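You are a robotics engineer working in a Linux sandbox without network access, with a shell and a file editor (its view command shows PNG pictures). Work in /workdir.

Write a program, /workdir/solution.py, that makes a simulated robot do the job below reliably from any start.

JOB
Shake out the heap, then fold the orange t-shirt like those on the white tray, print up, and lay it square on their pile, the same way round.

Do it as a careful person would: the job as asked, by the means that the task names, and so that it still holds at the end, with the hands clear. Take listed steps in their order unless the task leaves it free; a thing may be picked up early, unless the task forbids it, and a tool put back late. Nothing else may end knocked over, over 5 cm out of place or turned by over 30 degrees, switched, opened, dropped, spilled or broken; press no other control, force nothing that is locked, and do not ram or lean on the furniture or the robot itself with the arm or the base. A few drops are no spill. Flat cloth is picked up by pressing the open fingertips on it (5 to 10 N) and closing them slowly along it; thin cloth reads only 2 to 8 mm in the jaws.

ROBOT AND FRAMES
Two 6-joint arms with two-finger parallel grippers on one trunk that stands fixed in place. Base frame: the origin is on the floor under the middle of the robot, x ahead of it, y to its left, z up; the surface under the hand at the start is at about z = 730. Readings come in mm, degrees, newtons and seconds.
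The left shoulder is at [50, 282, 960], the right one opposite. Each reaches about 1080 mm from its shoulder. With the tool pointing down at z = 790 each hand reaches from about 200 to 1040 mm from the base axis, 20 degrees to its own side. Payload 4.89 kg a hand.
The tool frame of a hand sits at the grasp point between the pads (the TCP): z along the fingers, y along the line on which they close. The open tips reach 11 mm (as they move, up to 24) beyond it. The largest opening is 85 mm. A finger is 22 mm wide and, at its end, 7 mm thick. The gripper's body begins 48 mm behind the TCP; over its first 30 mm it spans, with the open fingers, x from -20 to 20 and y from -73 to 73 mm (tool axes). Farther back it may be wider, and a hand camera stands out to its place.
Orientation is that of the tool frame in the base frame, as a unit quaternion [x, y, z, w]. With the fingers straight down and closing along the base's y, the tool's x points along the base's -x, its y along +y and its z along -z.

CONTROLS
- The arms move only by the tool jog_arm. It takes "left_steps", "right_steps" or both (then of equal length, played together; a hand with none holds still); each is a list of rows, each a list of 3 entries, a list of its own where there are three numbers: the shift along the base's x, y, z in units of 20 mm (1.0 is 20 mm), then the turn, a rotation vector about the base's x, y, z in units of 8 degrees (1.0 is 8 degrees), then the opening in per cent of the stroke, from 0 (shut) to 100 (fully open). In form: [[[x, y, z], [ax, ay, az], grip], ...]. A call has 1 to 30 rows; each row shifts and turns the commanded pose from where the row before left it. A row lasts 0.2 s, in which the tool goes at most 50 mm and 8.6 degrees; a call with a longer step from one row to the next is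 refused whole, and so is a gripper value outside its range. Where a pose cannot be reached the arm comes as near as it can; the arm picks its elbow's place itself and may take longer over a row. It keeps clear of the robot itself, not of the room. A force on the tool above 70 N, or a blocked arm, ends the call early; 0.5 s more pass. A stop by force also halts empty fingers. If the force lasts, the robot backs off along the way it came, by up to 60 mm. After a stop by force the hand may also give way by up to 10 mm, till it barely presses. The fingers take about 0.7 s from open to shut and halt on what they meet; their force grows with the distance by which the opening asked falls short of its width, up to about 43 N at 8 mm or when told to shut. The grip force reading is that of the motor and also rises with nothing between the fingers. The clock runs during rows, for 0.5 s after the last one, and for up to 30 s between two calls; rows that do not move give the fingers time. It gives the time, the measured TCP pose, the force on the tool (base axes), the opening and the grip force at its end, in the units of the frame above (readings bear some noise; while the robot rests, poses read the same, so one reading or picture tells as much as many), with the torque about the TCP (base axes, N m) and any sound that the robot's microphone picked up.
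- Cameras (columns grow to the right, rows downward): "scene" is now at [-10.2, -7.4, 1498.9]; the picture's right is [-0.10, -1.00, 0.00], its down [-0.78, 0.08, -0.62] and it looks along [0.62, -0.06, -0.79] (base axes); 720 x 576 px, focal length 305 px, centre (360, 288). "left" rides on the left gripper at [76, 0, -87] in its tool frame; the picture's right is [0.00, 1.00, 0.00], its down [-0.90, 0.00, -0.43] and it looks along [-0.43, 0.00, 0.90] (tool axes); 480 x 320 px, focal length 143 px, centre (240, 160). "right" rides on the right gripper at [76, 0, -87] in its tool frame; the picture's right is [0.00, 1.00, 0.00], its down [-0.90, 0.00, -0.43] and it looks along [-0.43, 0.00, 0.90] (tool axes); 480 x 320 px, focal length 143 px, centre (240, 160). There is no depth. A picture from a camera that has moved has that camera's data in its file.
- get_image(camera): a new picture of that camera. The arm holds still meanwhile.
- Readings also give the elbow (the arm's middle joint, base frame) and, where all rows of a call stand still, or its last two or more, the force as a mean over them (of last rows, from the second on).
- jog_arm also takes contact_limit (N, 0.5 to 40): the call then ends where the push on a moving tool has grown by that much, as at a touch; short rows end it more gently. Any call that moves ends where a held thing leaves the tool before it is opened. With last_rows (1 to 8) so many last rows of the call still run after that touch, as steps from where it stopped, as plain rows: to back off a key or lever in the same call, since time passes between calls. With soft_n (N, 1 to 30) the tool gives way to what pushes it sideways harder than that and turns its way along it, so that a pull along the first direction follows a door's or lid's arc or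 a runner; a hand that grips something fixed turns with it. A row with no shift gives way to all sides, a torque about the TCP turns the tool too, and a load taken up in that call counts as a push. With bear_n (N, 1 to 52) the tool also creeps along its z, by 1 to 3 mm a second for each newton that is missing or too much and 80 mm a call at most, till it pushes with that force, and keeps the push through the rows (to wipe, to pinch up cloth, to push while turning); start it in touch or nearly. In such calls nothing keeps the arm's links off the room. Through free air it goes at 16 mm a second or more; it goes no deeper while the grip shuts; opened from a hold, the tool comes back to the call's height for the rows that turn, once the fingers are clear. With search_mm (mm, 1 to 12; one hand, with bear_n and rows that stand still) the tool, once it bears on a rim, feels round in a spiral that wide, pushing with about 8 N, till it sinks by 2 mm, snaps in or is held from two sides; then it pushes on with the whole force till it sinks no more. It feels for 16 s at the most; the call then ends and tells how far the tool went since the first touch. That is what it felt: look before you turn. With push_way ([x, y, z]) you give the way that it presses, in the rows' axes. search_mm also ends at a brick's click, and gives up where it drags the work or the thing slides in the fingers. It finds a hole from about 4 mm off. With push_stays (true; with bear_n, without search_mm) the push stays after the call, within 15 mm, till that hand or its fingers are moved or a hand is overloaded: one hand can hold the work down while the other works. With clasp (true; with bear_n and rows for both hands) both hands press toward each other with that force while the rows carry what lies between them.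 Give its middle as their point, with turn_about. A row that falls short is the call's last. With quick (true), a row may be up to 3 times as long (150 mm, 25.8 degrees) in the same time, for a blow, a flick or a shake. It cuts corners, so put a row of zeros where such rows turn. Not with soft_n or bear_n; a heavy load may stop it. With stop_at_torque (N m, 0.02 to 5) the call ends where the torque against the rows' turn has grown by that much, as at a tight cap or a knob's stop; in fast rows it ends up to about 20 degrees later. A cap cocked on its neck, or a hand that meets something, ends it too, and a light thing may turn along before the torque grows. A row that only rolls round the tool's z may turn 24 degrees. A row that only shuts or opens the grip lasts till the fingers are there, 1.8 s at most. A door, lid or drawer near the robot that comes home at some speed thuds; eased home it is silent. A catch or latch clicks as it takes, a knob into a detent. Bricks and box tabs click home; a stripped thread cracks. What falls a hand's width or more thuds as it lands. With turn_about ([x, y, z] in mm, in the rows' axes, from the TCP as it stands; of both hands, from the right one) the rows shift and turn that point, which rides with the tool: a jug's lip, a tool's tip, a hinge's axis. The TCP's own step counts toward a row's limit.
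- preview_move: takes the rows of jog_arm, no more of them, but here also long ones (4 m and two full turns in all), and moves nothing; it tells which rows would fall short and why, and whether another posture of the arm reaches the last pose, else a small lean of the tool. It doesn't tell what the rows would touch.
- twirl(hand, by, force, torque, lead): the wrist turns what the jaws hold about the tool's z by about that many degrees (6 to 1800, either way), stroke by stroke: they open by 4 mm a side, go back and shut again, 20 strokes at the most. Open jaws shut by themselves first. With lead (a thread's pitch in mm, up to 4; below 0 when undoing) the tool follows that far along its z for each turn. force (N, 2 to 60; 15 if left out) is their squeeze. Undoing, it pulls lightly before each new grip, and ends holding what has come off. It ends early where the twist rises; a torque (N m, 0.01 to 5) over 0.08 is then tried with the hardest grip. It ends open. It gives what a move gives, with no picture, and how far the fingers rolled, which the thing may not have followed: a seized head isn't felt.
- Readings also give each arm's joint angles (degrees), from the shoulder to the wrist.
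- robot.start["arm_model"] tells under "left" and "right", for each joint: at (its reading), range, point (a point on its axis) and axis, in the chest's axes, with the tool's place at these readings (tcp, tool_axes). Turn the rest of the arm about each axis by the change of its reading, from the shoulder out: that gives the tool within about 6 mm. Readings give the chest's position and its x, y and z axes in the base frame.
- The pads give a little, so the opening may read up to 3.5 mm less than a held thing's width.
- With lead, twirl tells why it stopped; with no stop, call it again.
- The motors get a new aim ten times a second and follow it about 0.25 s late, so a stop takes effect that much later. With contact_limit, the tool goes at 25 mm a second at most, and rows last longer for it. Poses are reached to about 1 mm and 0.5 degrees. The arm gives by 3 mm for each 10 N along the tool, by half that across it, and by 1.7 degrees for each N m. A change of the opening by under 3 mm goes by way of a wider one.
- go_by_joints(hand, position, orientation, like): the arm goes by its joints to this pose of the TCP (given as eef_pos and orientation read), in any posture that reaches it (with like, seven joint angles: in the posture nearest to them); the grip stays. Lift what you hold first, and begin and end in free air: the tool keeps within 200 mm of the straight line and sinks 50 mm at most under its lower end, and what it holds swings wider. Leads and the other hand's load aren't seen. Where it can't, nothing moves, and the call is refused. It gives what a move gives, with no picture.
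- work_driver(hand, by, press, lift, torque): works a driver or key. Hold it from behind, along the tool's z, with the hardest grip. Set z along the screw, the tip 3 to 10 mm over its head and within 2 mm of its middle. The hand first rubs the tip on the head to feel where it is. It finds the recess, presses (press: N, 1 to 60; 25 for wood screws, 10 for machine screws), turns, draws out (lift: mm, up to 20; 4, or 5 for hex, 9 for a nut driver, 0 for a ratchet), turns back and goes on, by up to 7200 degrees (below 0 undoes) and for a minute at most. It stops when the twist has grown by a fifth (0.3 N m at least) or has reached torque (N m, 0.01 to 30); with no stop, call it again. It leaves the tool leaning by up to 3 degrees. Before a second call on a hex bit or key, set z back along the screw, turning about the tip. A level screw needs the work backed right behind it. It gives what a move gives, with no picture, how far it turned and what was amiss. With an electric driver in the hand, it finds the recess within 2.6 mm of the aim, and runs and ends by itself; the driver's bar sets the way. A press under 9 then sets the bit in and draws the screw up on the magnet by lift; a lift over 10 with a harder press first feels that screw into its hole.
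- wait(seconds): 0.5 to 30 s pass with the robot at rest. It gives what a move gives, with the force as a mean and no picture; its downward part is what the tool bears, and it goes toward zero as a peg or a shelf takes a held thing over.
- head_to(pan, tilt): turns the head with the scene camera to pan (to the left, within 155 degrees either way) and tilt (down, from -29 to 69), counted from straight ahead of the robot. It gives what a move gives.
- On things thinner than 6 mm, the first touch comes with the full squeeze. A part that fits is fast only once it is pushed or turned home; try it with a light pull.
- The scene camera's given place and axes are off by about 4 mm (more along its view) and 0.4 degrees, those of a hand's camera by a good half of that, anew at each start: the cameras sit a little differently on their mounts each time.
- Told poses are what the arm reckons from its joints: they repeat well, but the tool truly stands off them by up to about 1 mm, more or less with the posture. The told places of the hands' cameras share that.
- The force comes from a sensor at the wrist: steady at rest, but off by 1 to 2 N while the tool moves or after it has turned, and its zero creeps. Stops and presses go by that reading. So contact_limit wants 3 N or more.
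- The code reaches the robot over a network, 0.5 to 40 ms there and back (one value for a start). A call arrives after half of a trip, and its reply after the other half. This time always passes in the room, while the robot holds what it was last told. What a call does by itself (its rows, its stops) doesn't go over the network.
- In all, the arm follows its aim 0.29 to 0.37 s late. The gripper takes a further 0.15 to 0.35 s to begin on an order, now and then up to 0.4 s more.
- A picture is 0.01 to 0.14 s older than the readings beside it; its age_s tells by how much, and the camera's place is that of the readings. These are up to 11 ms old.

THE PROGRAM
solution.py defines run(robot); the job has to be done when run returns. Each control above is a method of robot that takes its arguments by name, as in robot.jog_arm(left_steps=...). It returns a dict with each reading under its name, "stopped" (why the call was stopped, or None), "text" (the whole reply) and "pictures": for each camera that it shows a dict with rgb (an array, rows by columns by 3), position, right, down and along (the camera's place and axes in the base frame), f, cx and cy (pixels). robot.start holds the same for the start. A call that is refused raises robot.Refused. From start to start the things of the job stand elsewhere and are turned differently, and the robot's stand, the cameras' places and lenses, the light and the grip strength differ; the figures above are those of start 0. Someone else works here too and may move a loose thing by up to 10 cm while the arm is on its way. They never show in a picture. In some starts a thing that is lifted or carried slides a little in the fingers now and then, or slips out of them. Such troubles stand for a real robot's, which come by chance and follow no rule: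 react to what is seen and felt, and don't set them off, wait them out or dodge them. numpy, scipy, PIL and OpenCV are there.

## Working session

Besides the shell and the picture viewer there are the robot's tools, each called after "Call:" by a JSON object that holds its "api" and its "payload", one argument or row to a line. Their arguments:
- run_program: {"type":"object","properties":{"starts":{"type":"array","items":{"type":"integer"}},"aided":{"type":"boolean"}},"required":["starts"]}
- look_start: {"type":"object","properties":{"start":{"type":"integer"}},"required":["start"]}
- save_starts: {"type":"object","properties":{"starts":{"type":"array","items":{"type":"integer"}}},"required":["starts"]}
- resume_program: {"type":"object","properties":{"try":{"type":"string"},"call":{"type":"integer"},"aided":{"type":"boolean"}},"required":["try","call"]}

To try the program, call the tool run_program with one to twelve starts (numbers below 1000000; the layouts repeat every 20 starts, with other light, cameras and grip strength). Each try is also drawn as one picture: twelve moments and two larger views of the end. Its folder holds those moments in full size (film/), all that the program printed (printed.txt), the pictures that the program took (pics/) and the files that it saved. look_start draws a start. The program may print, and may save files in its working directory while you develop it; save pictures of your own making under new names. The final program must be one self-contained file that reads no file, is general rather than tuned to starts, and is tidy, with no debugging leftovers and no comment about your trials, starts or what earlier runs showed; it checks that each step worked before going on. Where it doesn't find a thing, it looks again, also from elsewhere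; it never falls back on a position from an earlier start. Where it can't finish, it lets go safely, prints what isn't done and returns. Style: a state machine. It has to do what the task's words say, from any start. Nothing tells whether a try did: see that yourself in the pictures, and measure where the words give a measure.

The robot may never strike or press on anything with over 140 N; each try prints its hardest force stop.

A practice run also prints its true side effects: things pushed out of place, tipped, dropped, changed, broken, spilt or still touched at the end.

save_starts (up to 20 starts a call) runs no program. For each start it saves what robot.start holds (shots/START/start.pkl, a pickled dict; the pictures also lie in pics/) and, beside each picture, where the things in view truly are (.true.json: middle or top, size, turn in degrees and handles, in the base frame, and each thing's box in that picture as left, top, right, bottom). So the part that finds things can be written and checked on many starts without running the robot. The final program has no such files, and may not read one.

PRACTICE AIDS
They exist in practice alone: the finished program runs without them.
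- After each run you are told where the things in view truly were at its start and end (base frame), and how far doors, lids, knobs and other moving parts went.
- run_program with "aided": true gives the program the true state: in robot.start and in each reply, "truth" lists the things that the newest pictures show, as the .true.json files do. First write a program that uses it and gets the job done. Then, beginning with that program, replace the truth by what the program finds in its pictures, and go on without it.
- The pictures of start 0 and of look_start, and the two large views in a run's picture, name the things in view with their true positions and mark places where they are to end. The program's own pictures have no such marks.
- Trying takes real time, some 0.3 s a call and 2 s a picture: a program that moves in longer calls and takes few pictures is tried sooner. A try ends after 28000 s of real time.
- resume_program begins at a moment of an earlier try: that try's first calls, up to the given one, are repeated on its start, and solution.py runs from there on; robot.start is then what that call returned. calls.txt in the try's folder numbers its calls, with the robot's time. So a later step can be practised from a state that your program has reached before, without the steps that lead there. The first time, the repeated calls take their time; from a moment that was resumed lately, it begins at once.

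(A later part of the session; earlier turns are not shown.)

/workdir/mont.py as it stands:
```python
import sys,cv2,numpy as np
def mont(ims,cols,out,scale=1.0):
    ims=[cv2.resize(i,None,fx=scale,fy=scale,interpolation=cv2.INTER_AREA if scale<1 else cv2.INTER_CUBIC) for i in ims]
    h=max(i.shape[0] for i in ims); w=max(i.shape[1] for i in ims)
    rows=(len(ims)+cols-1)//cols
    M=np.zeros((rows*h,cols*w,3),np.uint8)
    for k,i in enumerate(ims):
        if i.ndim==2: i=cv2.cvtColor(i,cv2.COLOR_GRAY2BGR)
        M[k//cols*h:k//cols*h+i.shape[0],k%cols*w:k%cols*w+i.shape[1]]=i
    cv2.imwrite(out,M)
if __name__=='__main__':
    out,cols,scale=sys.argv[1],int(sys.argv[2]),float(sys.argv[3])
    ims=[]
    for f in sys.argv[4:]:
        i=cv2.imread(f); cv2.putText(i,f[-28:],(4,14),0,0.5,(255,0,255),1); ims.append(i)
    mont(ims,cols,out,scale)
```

```bash
cd /workdir; cat src/z_dbg.py src/zz_var.py mock.py pv.py mz.py
```

```text
# ===================================================================== DEBUG LAYER (experiments)
import time as _time, traceback as _tb, pickle as _pickle
_IDS = {0: 575.4, 1: 535.1, 2: 547.3, 3: 654.6, 4: 624.2, 5: 604.2, 6: 582.7, 7: 625.7, 8: 614.4, 9: 630.0, 10: 631.2, 11: 633.8, 12: 637.1, 13: 621.3, 14: 571.7, 15: 641.9, 16: 648.8, 17: 510.4, 18: 526.3, 19: 550.5}
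_D = {"n": 0, "clock": 0.0, "truth": None, "pic": None, "calls": 0}


def _log(*a):
    with open("log.txt", "a") as f:
        print(_time.strftime("%X"), "t=%.1f #%d" % (_D["clock"], _D["calls"]), *a, file=f)


def _r(x):
    return np.round(np.asarray(x, float), 1).tolist()


def _draw(name, view, centre, half=(300, 330), lines=(), dots=(), text="", scale=1.0):
    im = np.ascontiguousarray(np.clip(view.rgb, 0, 255).astype(np.uint8)[..., ::-1])
    im = cv2.resize(im, None, fx=scale, fy=scale, interpolation=cv2.INTER_CUBIC)
    px = lambda p: np.round((to_cell(p) + 0.5) * scale - 0.5).astype(np.int32)
    for l, c in lines:
        cv2.polylines(im, [px(l)], True, c, 1)
    for d, c in dots:
        cv2.circle(im, tuple(px(d).tolist()), 3, c, -1)
    c = px(centre); h = (np.array(half) / CELL * scale).astype(int)
    im = cv2.getRectSubPix(im, (2 * int(h[1]), 2 * int(h[0])), (float(c[0]), float(c[1])))[::-1, ::-1].copy()
    for k, t in enumerate(text.split("\n")):
        cv2.putText(im, t, (3, 12 + 13 * k), 0, 0.42, (255, 0, 0), 1)
    _D["n"] += 1
    cv2.imwrite("d%02d_%s.png" % (_D["n"], name), im)


def _snap(job, name, cams=("scene",)):
    for cam in cams:
        p = job.arms.robot.get_image(camera=cam)["pictures"][cam]
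        _D["n"] += 1
        cv2.imwrite("d%02d_%s_%s.png" % (_D["n"], name, cam), np.ascontiguousarray(p["rgb"][..., ::-1]))


class _Stop(Exception):
    pass


class _Spy:
    def __init__(self, robot):
        self._r, self.start, self.Refused = robot, robot.start, robot.Refused

    def __getattr__(self, name):
        def call(**kw):
            out = getattr(self._r, name)(**kw)
            _D["calls"] += 1
            _D["clock"] = out.get("clock", _D["clock"])
            if name == "get_image":
                _D["pic"] = out["pictures"][kw["camera"]]
                T = [x for x in (out.get("truth") or []) if "club" in x["name"]]
                _D["truth"] = T[0] if T else None
                _log("  pic", kw["camera"], T and {k: T[0].get(k) for k in ("own_corners", "neck", "lies_open", "top_z")})
            elif name == "jog_arm":
                _log("  jog", len(kw["left_steps"]), {k: v for k, v in kw.items() if "steps" not in k}, out["stopped"] or "",
                     *[(out[h + "_eef_pos"], out[h + "_opening"], out[h + "_wrist_force"]) for h in HANDS],
                     "TEXT " + out["text"][:300].replace("\n", " | ") if out["stopped"] or "reach" in out.get("text", "") or "short" in out.get("text", "") else "")
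            return out
        return call


def _after(cls, name, hook):
    inner = getattr(cls, name)

    def outer(self, *a, **kw):
        out = inner(self, *a, **kw)
        hook(self, out, *a)
        return out
    outer.__name__ = name
    setattr(cls, name, outer)


def _before(cls, name, hook):
    inner = getattr(cls, name)

    def outer(self, *a, **kw):
        hook(self, *a)
        return inner(self, *a, **kw)
    outer.__name__ = name
    setattr(cls, name, outer)


def _inspected(job, out):
    fit = job.shirt
    text = "%d/%d ov %.2f fol %.2f hem %.2f %.2f\nA %d logo %d %s" % (_D["id"], job.spreads, fit.overlap, fit.followed.mean(), fit.share("hem", -1), fit.share("hem", 1), fit.patch.area / 1000, fit.patch.logo is not None, out.__name__)
    _log("INSPECT", text.replace("\n", " "), _r(fit.frame.origin), round(fit.frame.angle, 1))
    dots = [(t[0], (0, 255, 0)) for t in tips_of(fit.patch)]
    if _D["truth"] and _D["truth"].get("own_corners"):
        dots += [(np.array(k[:2]), (255, 255, 255) if i < 2 else (0, 0, 0)) for i, k in enumerate(_D["truth"]["own_corners"])]
    lines = [(fit.frame.world(SHAPE), (255, 255, 0))] if fit.followed.mean() > 0.4 else []
    if out.__name__ == "shake_out":
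        lines.append((job.hold.corners, (255, 0, 255)))
        dots.append((job.hold.corners[0], (255, 0, 0)))
    _draw("inspect", View(_D["pic"]), (560, 200), (340, 380), lines, dots, text, 0.8)


def _measured(job, box, near, angle, z):
    text = "%d size %s out %.0f fill %.2f" % (_D["id"], _r(box.size), box.stick_out, box.fill)
    _log("FOLDED", text, _r(box.frame.origin), box.frame.angle)
    _draw("folded", View(_D["pic"], z), box.frame.origin, (220, 300), [(box.corners, (255, 255, 0))], (), text, 1.5)


def _piled(job, out, near):
    _log("PILE", _r(job.pile.frame.origin), round(job.pile.frame.angle, 1), _r(job.pile.size), round(job.pile_z, 1), "out %.0f" % job.pile.stick_out)


def _finished(job):
    p = job.look_over("right", job.pile.frame.origin, job.pile_z, 330, 0)
    _draw("final", View(p, job.pile_z + 14), job.pile.frame.origin, (200, 200), [(job.pile.corners, (255, 255, 0))], (), str(_D["id"]), 2.0)


def _state(name):
    def hook(job):
        _log("STATE", name)
        if _D["clock"] > _D.get("cap", 1e9) and name == "shake_out":
            raise _Stop()
    return hook


_after(Job, "inspect", _inspected)
_after(Job, "measure_folded", _measured)
_after(Job, "measure_pile", _piled)
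_after(Job, "survey", lambda job, out: _log("LAYOUT", _r(job.layout.origin), _r(job.stage)))
_after(Job, "find_corners", lambda job, out, hold, *a: _log("CORNERS", _r(hold.corners), _r(out - hold.corners)))
_before(Job, "finish", _finished)
for _n in ("survey", "inspect", "shake_out", "fold_side", "fold_half", "stack", "recover", "finish"):
    _before(Job, _n, _state(_n))
_run = run


def run(robot):
    _D["id"] = min(_IDS, key=lambda s: abs(_IDS[s] - robot.start["left_eef_pos"][0]))
    _variant(_D["id"])
    try:
        _run(_Spy(robot))
    except _Stop:
        _log("CAPPED")
    except Exception:
        _log(_tb.format_exc())
        print(_tb.format_exc()[-600:])
    _log("END")


def _variant(s):
    g = globals()
    _D["cap"] = 210
    if s % 3 == 1:
        g["SHAKE"] = [(0, -140), (0, 0), (0, -140), (0, 0), (0, 0)]
    if s % 3 == 2:
        g["SHAKE"] = [(100, -100), (-60, 0), (-60, 0), (100, -100), (-60, 0), (-60, 0), (0, 0)]
    g["HEM_DEPTH"] = (35.0, 24.0)[s % 2]
    g["HEM_INSET"] = (7.0, 15.0)[s // 2 % 2]
    g["BRUSH"] = (25.0, 0.0)[s // 4 % 2]
    _log("VARIANT", s, SHAKE, HEM_DEPTH, HEM_INSET, BRUSH)


_before(Job, "lay_down", lambda job, *a: _snap(job, "hang"))
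_before(Job, "let_go", lambda job, *a: _snap(job, "put", ("left", "right")) if getattr(job, "sides", None) is not None else None)
_after(Job, "fold_side", lambda job, out: job.measure_folded(job.shirt.frame.world((0, 248)), job.shirt.frame.angle, 740) if job.sides else None)
"""Dry run with painted pictures: catches crashes, too long rows and unreachable poses."""
import sys,os,pickle,json,numpy as np,cv2,shutil
from scipy.spatial.transform import Rotation as Rot
sys.path.insert(0,'/workdir')
import kin
class Refused(Exception): pass
G={}
class Mock:
    Refused=Refused
    def __init__(s,start,check=True):
        s.start=pickle.load(open(f'/workdir/shots/{start}/start.pkl','rb'))
        T=json.load(open(f'/workdir/shots/{start}/pics/000_scene.true.json'))['things']
        s.pile=max([t for t in T if t['name'].startswith('folded')],key=lambda t:t['centre'][2])
        s.heap=np.array([t for t in T if 'club' in t['name']][0]['centre'][:2])
        s.st={k:v for k,v in s.start.items() if k not in('pictures','arm_model')}
        s.st['text']=''
        s.q={h:np.array(s.start[h+'_joint angles'])[kin.IDX] for h in('left','right')}
        s.check=check; s.shape=None; s.logo=None; s.job=None
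        sc={k:(np.array(v) if isinstance(v,list) else v) for k,v in s.start['pictures']['scene'].items()}; s.sc=sc
        v=G['View'](sc); hp=min(v.patches(G['WHOLE_MAP']),key=lambda p:np.linalg.norm(p.centre-s.heap))
        s.shape=hp.outline; s.bg=sc['rgb'].copy()
        m=np.zeros(s.bg.shape[:2],np.uint8); cv2.fillPoly(m,[G['project'](sc,np.c_[hp.outline,np.full(len(hp.outline),734)]).astype(np.int32)],1)
        s.bg=cv2.inpaint(s.bg,cv2.dilate(m,np.ones((15,15),np.uint8)),5,cv2.INPAINT_TELEA)
        s.extra=[]
    def jog_arm(s,left_steps=None,right_steps=None,quick=False,contact_limit=None,**kw):
        n=0
        if left_steps and right_steps: assert len(left_steps)==len(right_steps)
        s.st['stopped']=None
        if contact_limit: left_steps=left_steps[:1]; right_steps=right_steps[:1]; s.st['stopped']='contact'
        for h,rows in(('left',left_steps),('right',right_steps)):
            if not rows: continue
            json.dumps(rows)
            assert 1<=len(rows)<=30; n=len(rows)
            p=np.array(s.st[h+'_eef_pos']); r=Rot.from_quat(s.st[h+'_orientation'])
            for k,(d,a,g) in enumerate(rows):
                m=3 if quick else 1
                assert np.linalg.norm(d)*20<=50*m+1e-6,('long',d); assert np.linalg.norm(a)*8<=8.6*m+1e-6,('turn',a); assert 0<=g<=100
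                p=p+np.array(d)*20; r=Rot.from_rotvec(np.array(a)*8,degrees=True)*r
                if s.check and (k%3==2 or k==n-1):
                    s.q[h],e=kin.ik(h,p,r,s.q[h])
                    if e>2: print('   !!! UNREACHABLE call',G['_D']['calls'],h,p.round(0),round(e,1),s.q[h].round(0))
            if kw.get('bear_n'): p[2]=755
            s.st[h+'_eef_pos']=p.round(1).tolist(); s.st[h+'_orientation']=r.as_quat().tolist(); s.st[h+'_opening']=max(3.0,g*0.85)
            s.st[h+'_joint angles']=np.insert(s.q[h],2,0).tolist()
        s.st['clock']+=n*0.2+0.7
        return dict(s.st,pictures={})
    def wait(s,seconds): s.st['clock']+=seconds; return dict(s.st)
    def head_to(s,pan,tilt): return dict(s.st)
    def paint(s,p,pts,z,col):
        cv2.fillPoly(p['rgb'],[np.round(G['project'](p,np.c_[pts,np.broadcast_to(z,len(pts))])*8).astype(np.int32)],col,shift=3)
    def get_image(s,camera):
        F=G['Frame']; ring=np.array([G['unit'](a) for a in range(0,360,20)])*45
        if camera=='scene': p=dict(s.sc,rgb=s.bg.copy())
        else:
            r=Rot.from_quat(s.st[camera+'_orientation'])
            p=dict(position=np.array(s.st[camera+'_eef_pos'])+r.apply([76,0,-87]),right=r.apply([0,1,0]),down=r.apply([-.903,0,-.43]),along=r.apply([-.43,0,.903]),f=143,cx=240,cy=160,rgb=np.full((320,480,3),170,np.uint8))
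            f=F(s.pile['centre'][:2],s.pile['yaw']-90)
            s.paint(p,f.world([[-107,-122],[107,-122],[107,122],[-107,122]]),790,(200,90,30)); s.paint(p,f.world(ring+[0,28]),796,(200,200,200))
        s.paint(p,s.shape,s.z if hasattr(s,'z') else 736,(200,90,30))
        if s.logo is not None: s.paint(p,s.logo+ring,s.z if hasattr(s,'z') else 736,(200,200,200))
        return {'pictures':{camera:p},'text':'','stopped':None}
if __name__=='__main__':
  for st in sys.argv[1:]:
    shutil.rmtree('/tmp/mock',ignore_errors=True); os.makedirs('/tmp/mock'); os.chdir('/tmp/mock')
    G.clear(); exec(compile(open('/workdir/solution.py').read(),'/workdir/solution.py','exec'),G)
    m=Mock(int(st)); F=G['Frame']; S=G['SHAPE']
    def laid(job,out):
        n=job.spreads; m.logo=None
        if n==1: m.shape=job.stage+np.array([[-190,-250],[-190,250],[110,60],[100,-60]])
        elif n==2: m.shape=F(job.stage+[100,-240],100).world(S)
        else:
            m.shape=job.layout.world(S)
            if n==3: m.logo=job.layout.world((0,150))
    def side(job,out,*a):
        if not job.sides: m.shape=job.layout.world([[-107,20],[-50,0],[50,0],[107,20],[107,496],[-107,496]])
    def half(job,out): m.shape=job.layout.world([[-107,245],[107,245],[107,496],[-107,496]]); m.logo=job.layout.world((0,346))
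    def stacked(job,out):
        f=job.pile.frame; m.shape=f.world([[-107,-122],[107,-122],[107,122],[-107,122]]); m.logo=f.world((0,28)); m.z=815
    G['_after'](G['Job'],'shake_out',laid); G['_after'](G['Job'],'fold_side',side); G['_after'](G['Job'],'fold_half',half); G['_after'](G['Job'],'stack',stacked)
    G['run'](m); print('END',st,m.st['clock'])
    print(''.join(l for l in open('log.txt') if '  jog' not in l and '  pic' not in l and 'STATE' not in l))
import sys,glob,json,time,re
exec(''.join(open(f).read() for f in sorted(glob.glob('/workdir/src/[a-e]_*.py'))))
from mont import mont
def load(f):
    p={k:(np.array(v) if isinstance(v,list) else v) for k,v in json.load(open(f.replace('.png','.json'))).items()}; p['rgb']=cv2.imread(f)[...,::-1].copy(); return p
def draw(view,centre,half=(300,330),lines=(),dots=(),text='',scale=1.0):
    im=np.ascontiguousarray(np.clip(view.rgb,0,255).astype(np.uint8)[...,::-1])
    im=cv2.resize(im,None,fx=scale,fy=scale,interpolation=cv2.INTER_CUBIC)
    px=lambda p:np.round((to_cell(p)+0.5)*scale-0.5).astype(np.int32)
    for l,c in lines: cv2.polylines(im,[px(l)],True,c,1)
    for d,c in dots: cv2.circle(im,tuple(px(d).tolist()),3,c,-1)
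    c=px(centre); h=(np.array(half)/CELL*scale).astype(int)
    im=cv2.getRectSubPix(im,(2*int(h[1]),2*int(h[0])),(float(c[0]),float(c[1])))[::-1,::-1].copy()
    for k,t in enumerate(text.split('\n')): cv2.putText(im,t,(3,12+13*k),0,0.42,(255,0,0),1)
    return im
import ast
def events(run,s):
    """log lines with the newest picture and truth"""
    d=f'runs/{run}_start{s}'; fs=[f for f in sorted(glob.glob(d+'/pics/*.png')) if '/000_' not in f]; k=-1; truth=None
    for l in open(d+'/log.txt'):
        if '   pic ' in l:
            k+=1
            try: truth=ast.literal_eval(l[l.index('{'):].strip())
            except Exception: truth=None
        yield l,(fs[k] if 0<=k<len(fs) else None),truth
def insp(run,s):
    return {int(re.search(r'INSPECT \d+/(\d+)',l)[1]):(f,t) for l,f,t in events(run,s) if 'INSPECT' in l}
"""mz.py RUN PATTERN [scale] [maxcols] [starts]: one row per start"""
import sys,glob,cv2,numpy as np,re
from mont import mont
run,pat=sys.argv[1],sys.argv[2]; sc=float(sys.argv[3]) if len(sys.argv)>3 else 1; mc=int(sys.argv[4]) if len(sys.argv)>4 else 7
dirs=sorted(glob.glob(f'runs/{run}_start*'),key=lambda d:int(d.split('start')[1]))
if len(sys.argv)>5: dirs=[d for d in dirs if d.split('start')[1] in sys.argv[5].split(',')]
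rows=[]
for d in dirs:
    fs=sorted([f for f in glob.glob(d+'/d*.png') if re.search(pat,f.split('/')[-1])],key=lambda f:int(re.findall(r'/d(\d+)_',f)[0]))
    ims=[]
    for f in fs:
        i=cv2.imread(f)
        if 'scene' in f:
            h,w=i.shape[:2]; i=i[max(h//2-270,0):h//2+130,w//2-290:w//2+130]; i=cv2.resize(i,(304,272),interpolation=cv2.INTER_AREA)
        cv2.putText(i,d.split('start')[1]+':'+f.split('/')[-1][:-4],(3,i.shape[0]-5),0,0.42,(255,0,255),1); ims.append(i)
    if ims: rows.append(ims[:mc] if mc>0 else ims[mc:])
n=max(map(len,rows)); flat=[]
for r in rows: flat+=r+[np.zeros((2,2,3),np.uint8)]*(n-len(r))
mont(flat,n,'v/a.png',sc)
```

View /workdir/start0/pics/000_scene.png

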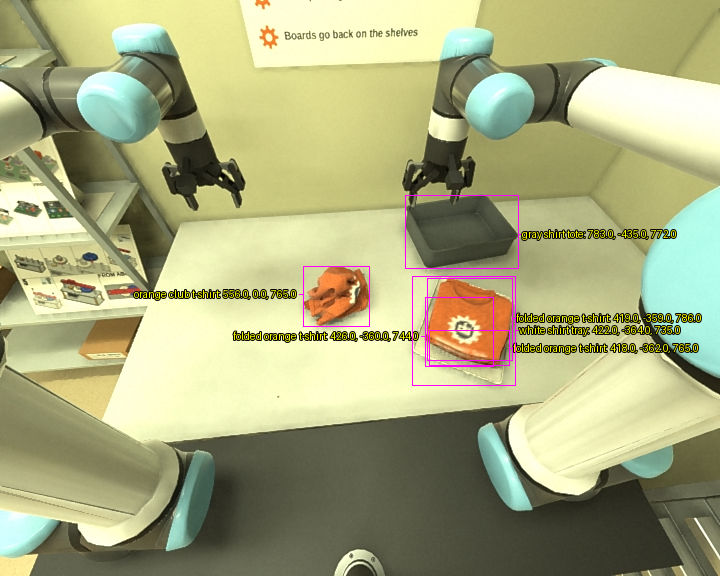

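```bash
cd /workdir; cat shots/0/pics/000_scene.true.json; ls runs; ls runs/006_start0 runs/006_start0/pics | head -80; grep -n "PILE\|LAYOUT\|INSPECT" runs/006_start0/log.txt
```

```text
{"time_s": 0.0, "things": [{"name": "orange club t-shirt", "centre": [556.0, 0.0, 765.0], "corners": [[458.0, 65.0, 740.0], [518.0, -85.0, 740.0], [665.0, -68.0, 734.0], [584.0, 100.0, 736.0]], "top_z": 857.0, "own_corners": [[637.0, -5.0, 732.0], [561.0, -23.0, 731.0], [539.0, 98.0, 731.0], [617.0, -73.0, 733.0]], "lies_open": 0.17, "neck": [465.0, 53.0, 731.0], "box": [303, 266, 369, 326]}, {"name": "folded orange t-shirt", "centre": [419.0, -359.0, 786.0], "size": [215.0, 244.0, 21.0], "yaw": -120.0, "tilt": 0, "foot_top_z": [775.0, 796.0], "box": [427, 278, 512, 360]}, {"name": "folded orange t-shirt", "centre": [418.0, -362.0, 765.0], "size": [215.0, 244.0, 21.0], "yaw": -118.0, "tilt": 0, "foot_top_z": [753.0, 777.0], "box": [429, 330, 509, 365]}, {"name": "folded orange t-shirt", "centre": [426.0, -360.0, 744.0], "size": [215.0, 244.0, 21.0], "yaw": -121.0, "tilt": 0, "foot_top_z": [732.0, 756.0], "box": [425, 297, 493, 366]}, {"name": "white shirt tray", "centre": [422.0, -364.0, 735.0], "size": [240.0, 300.0, 10.0], "yaw": -120.0, "tilt": 0, "foot_top_z": [730.0, 740.0], "box": [412, 276, 515, 385]}, {"name": "gray shirt tote", "centre": [783.0, -435.0, 772.0], "size": [310.0, 240.0, 85.0], "yaw": 97.0, "tilt": 0, "foot_top_z": [730.0, 815.0], "box": [405, 195, 518, 268]}]}002_start4
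003_start0
004_start0
004_start1
004_start4
004_start5
005_start0
005_start1
005_start10
005_start11
005_start2
005_start3
005_start4
005_start5
005_start6
005_start7
005_start8
005_start9
006_start0
006_start1
006_start10
006_start11
006_start2
006_start3
006_start4
006_start5
006_start6
006_start7
006_start8
006_start9
007_start0
runs/006_start0:
calls.txt
d01_inspect.png
d02_hang_scene.png
d03_inspect.png
d04_hang_scene.png
d05_inspect.png
d06_hang_scene.png
d07_inspect.png
d08_hang_scene.png
d09_hang_scene.png
d10_inspect.png
d11_hang_scene.png
d12_hang_scene.png
d13_inspect.png
d14_inspect.png
d15_hang_scene.png
d16_hang_scene.png
film
film.png
log.txt
pics
printed.txt
solution.py

runs/006_start0/pics:
000_left.json
000_left.png
000_right.json
000_right.png
000_scene.json
000_scene.png
002_scene.json
002_scene.png
004_right.json
004_right.png
006_right.json
006_right.png
009_scene.json
009_scene.png
011_left.json
011_left.png
012_right.json
012_right.png
022_scene.json
022_scene.png
028_scene.json
028_scene.png
030_left.json
030_left.png
031_right.json
031_right.png
041_scene.json
041_scene.png
047_scene.json
047_scene.png
049_left.json
049_left.png
050_right.json
050_right.png
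060_scene.json
060_scene.png
067_scene.json
067_scene.png
069_left.json
069_left.png
070_right.json
070_right.png
079_scene.json
079_scene.png
082_scene.json
082_scene.png
088_scene.json
088_scene.png
090_left.json
090_left.png
091_right.json
091_right.png
100_scene.json
100_scene.png
9:00:21:18 t=7.1 #6 PILE [419.3, -361.1] 150.7 [205.1, 223.6] 791.0 out 8
10:00:21:18 t=7.1 #6 LAYOUT [445.2, 423.0] [520.0, 190.0]
14:00:21:22 t=10.1 #8 INSPECT 0/0 ov 0.17 fol 0.18 hem 0.00 0.00 A 30 logo 1 shake_out [625.6, -183.1] 62.8
32:00:31:44 t=40.9 #22 INSPECT 0/1 ov 0.49 fol 0.33 hem 0.59 0.83 A 87 logo 1 shake_out [820.8, 191.0] 179.6
50:00:36:06 t=72.8 #36 INSPECT 0/2 ov 0.75 fol 0.38 hem 0.00 0.00 A 135 logo 0 shake_out [750.2, 259.7] 195.3
70:00:40:42 t=107.9 #51 INSPECT 0/3 ov 0.81 fol 0.47 hem 0.86 0.83 A 144 logo 0 shake_out [499.8, 485.0] 268.3
94:00:45:33 t=148.5 #69 INSPECT 0/4 ov 0.77 fol 0.44 hem 0.77 1.00 A 140 logo 1 shake_out [791.3, 149.5] 180.2
118:00:50:18 t=191.7 #87 INSPECT 0/5 ov 0.77 fol 0.43 hem 0.73 0.74 A 140 logo 1 shake_out [236.6, 174.2] 5.9
128:00:50:29 t=199.9 #93 INSPECT 0/6 ov 0.77 fol 0.43 hem 0.73 0.74 A 140 logo 1 shake_out [236.6, 174.2] 5.9
```

```bash
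cd /workdir; python3 mz.py 006 inspect 0.8 7 0,1,2,5,6,8; cp v/a.png v/b.png; python3 - <<'E'
import cv2
i=cv2.imread('runs/006_start0/pics/006_right.png'); cv2.imwrite('v/c.png',cv2.resize(i,None,fx=2.5,fy=2.5,interpolation=cv2.INTER_CUBIC))
E
```

```text
(no output)
```

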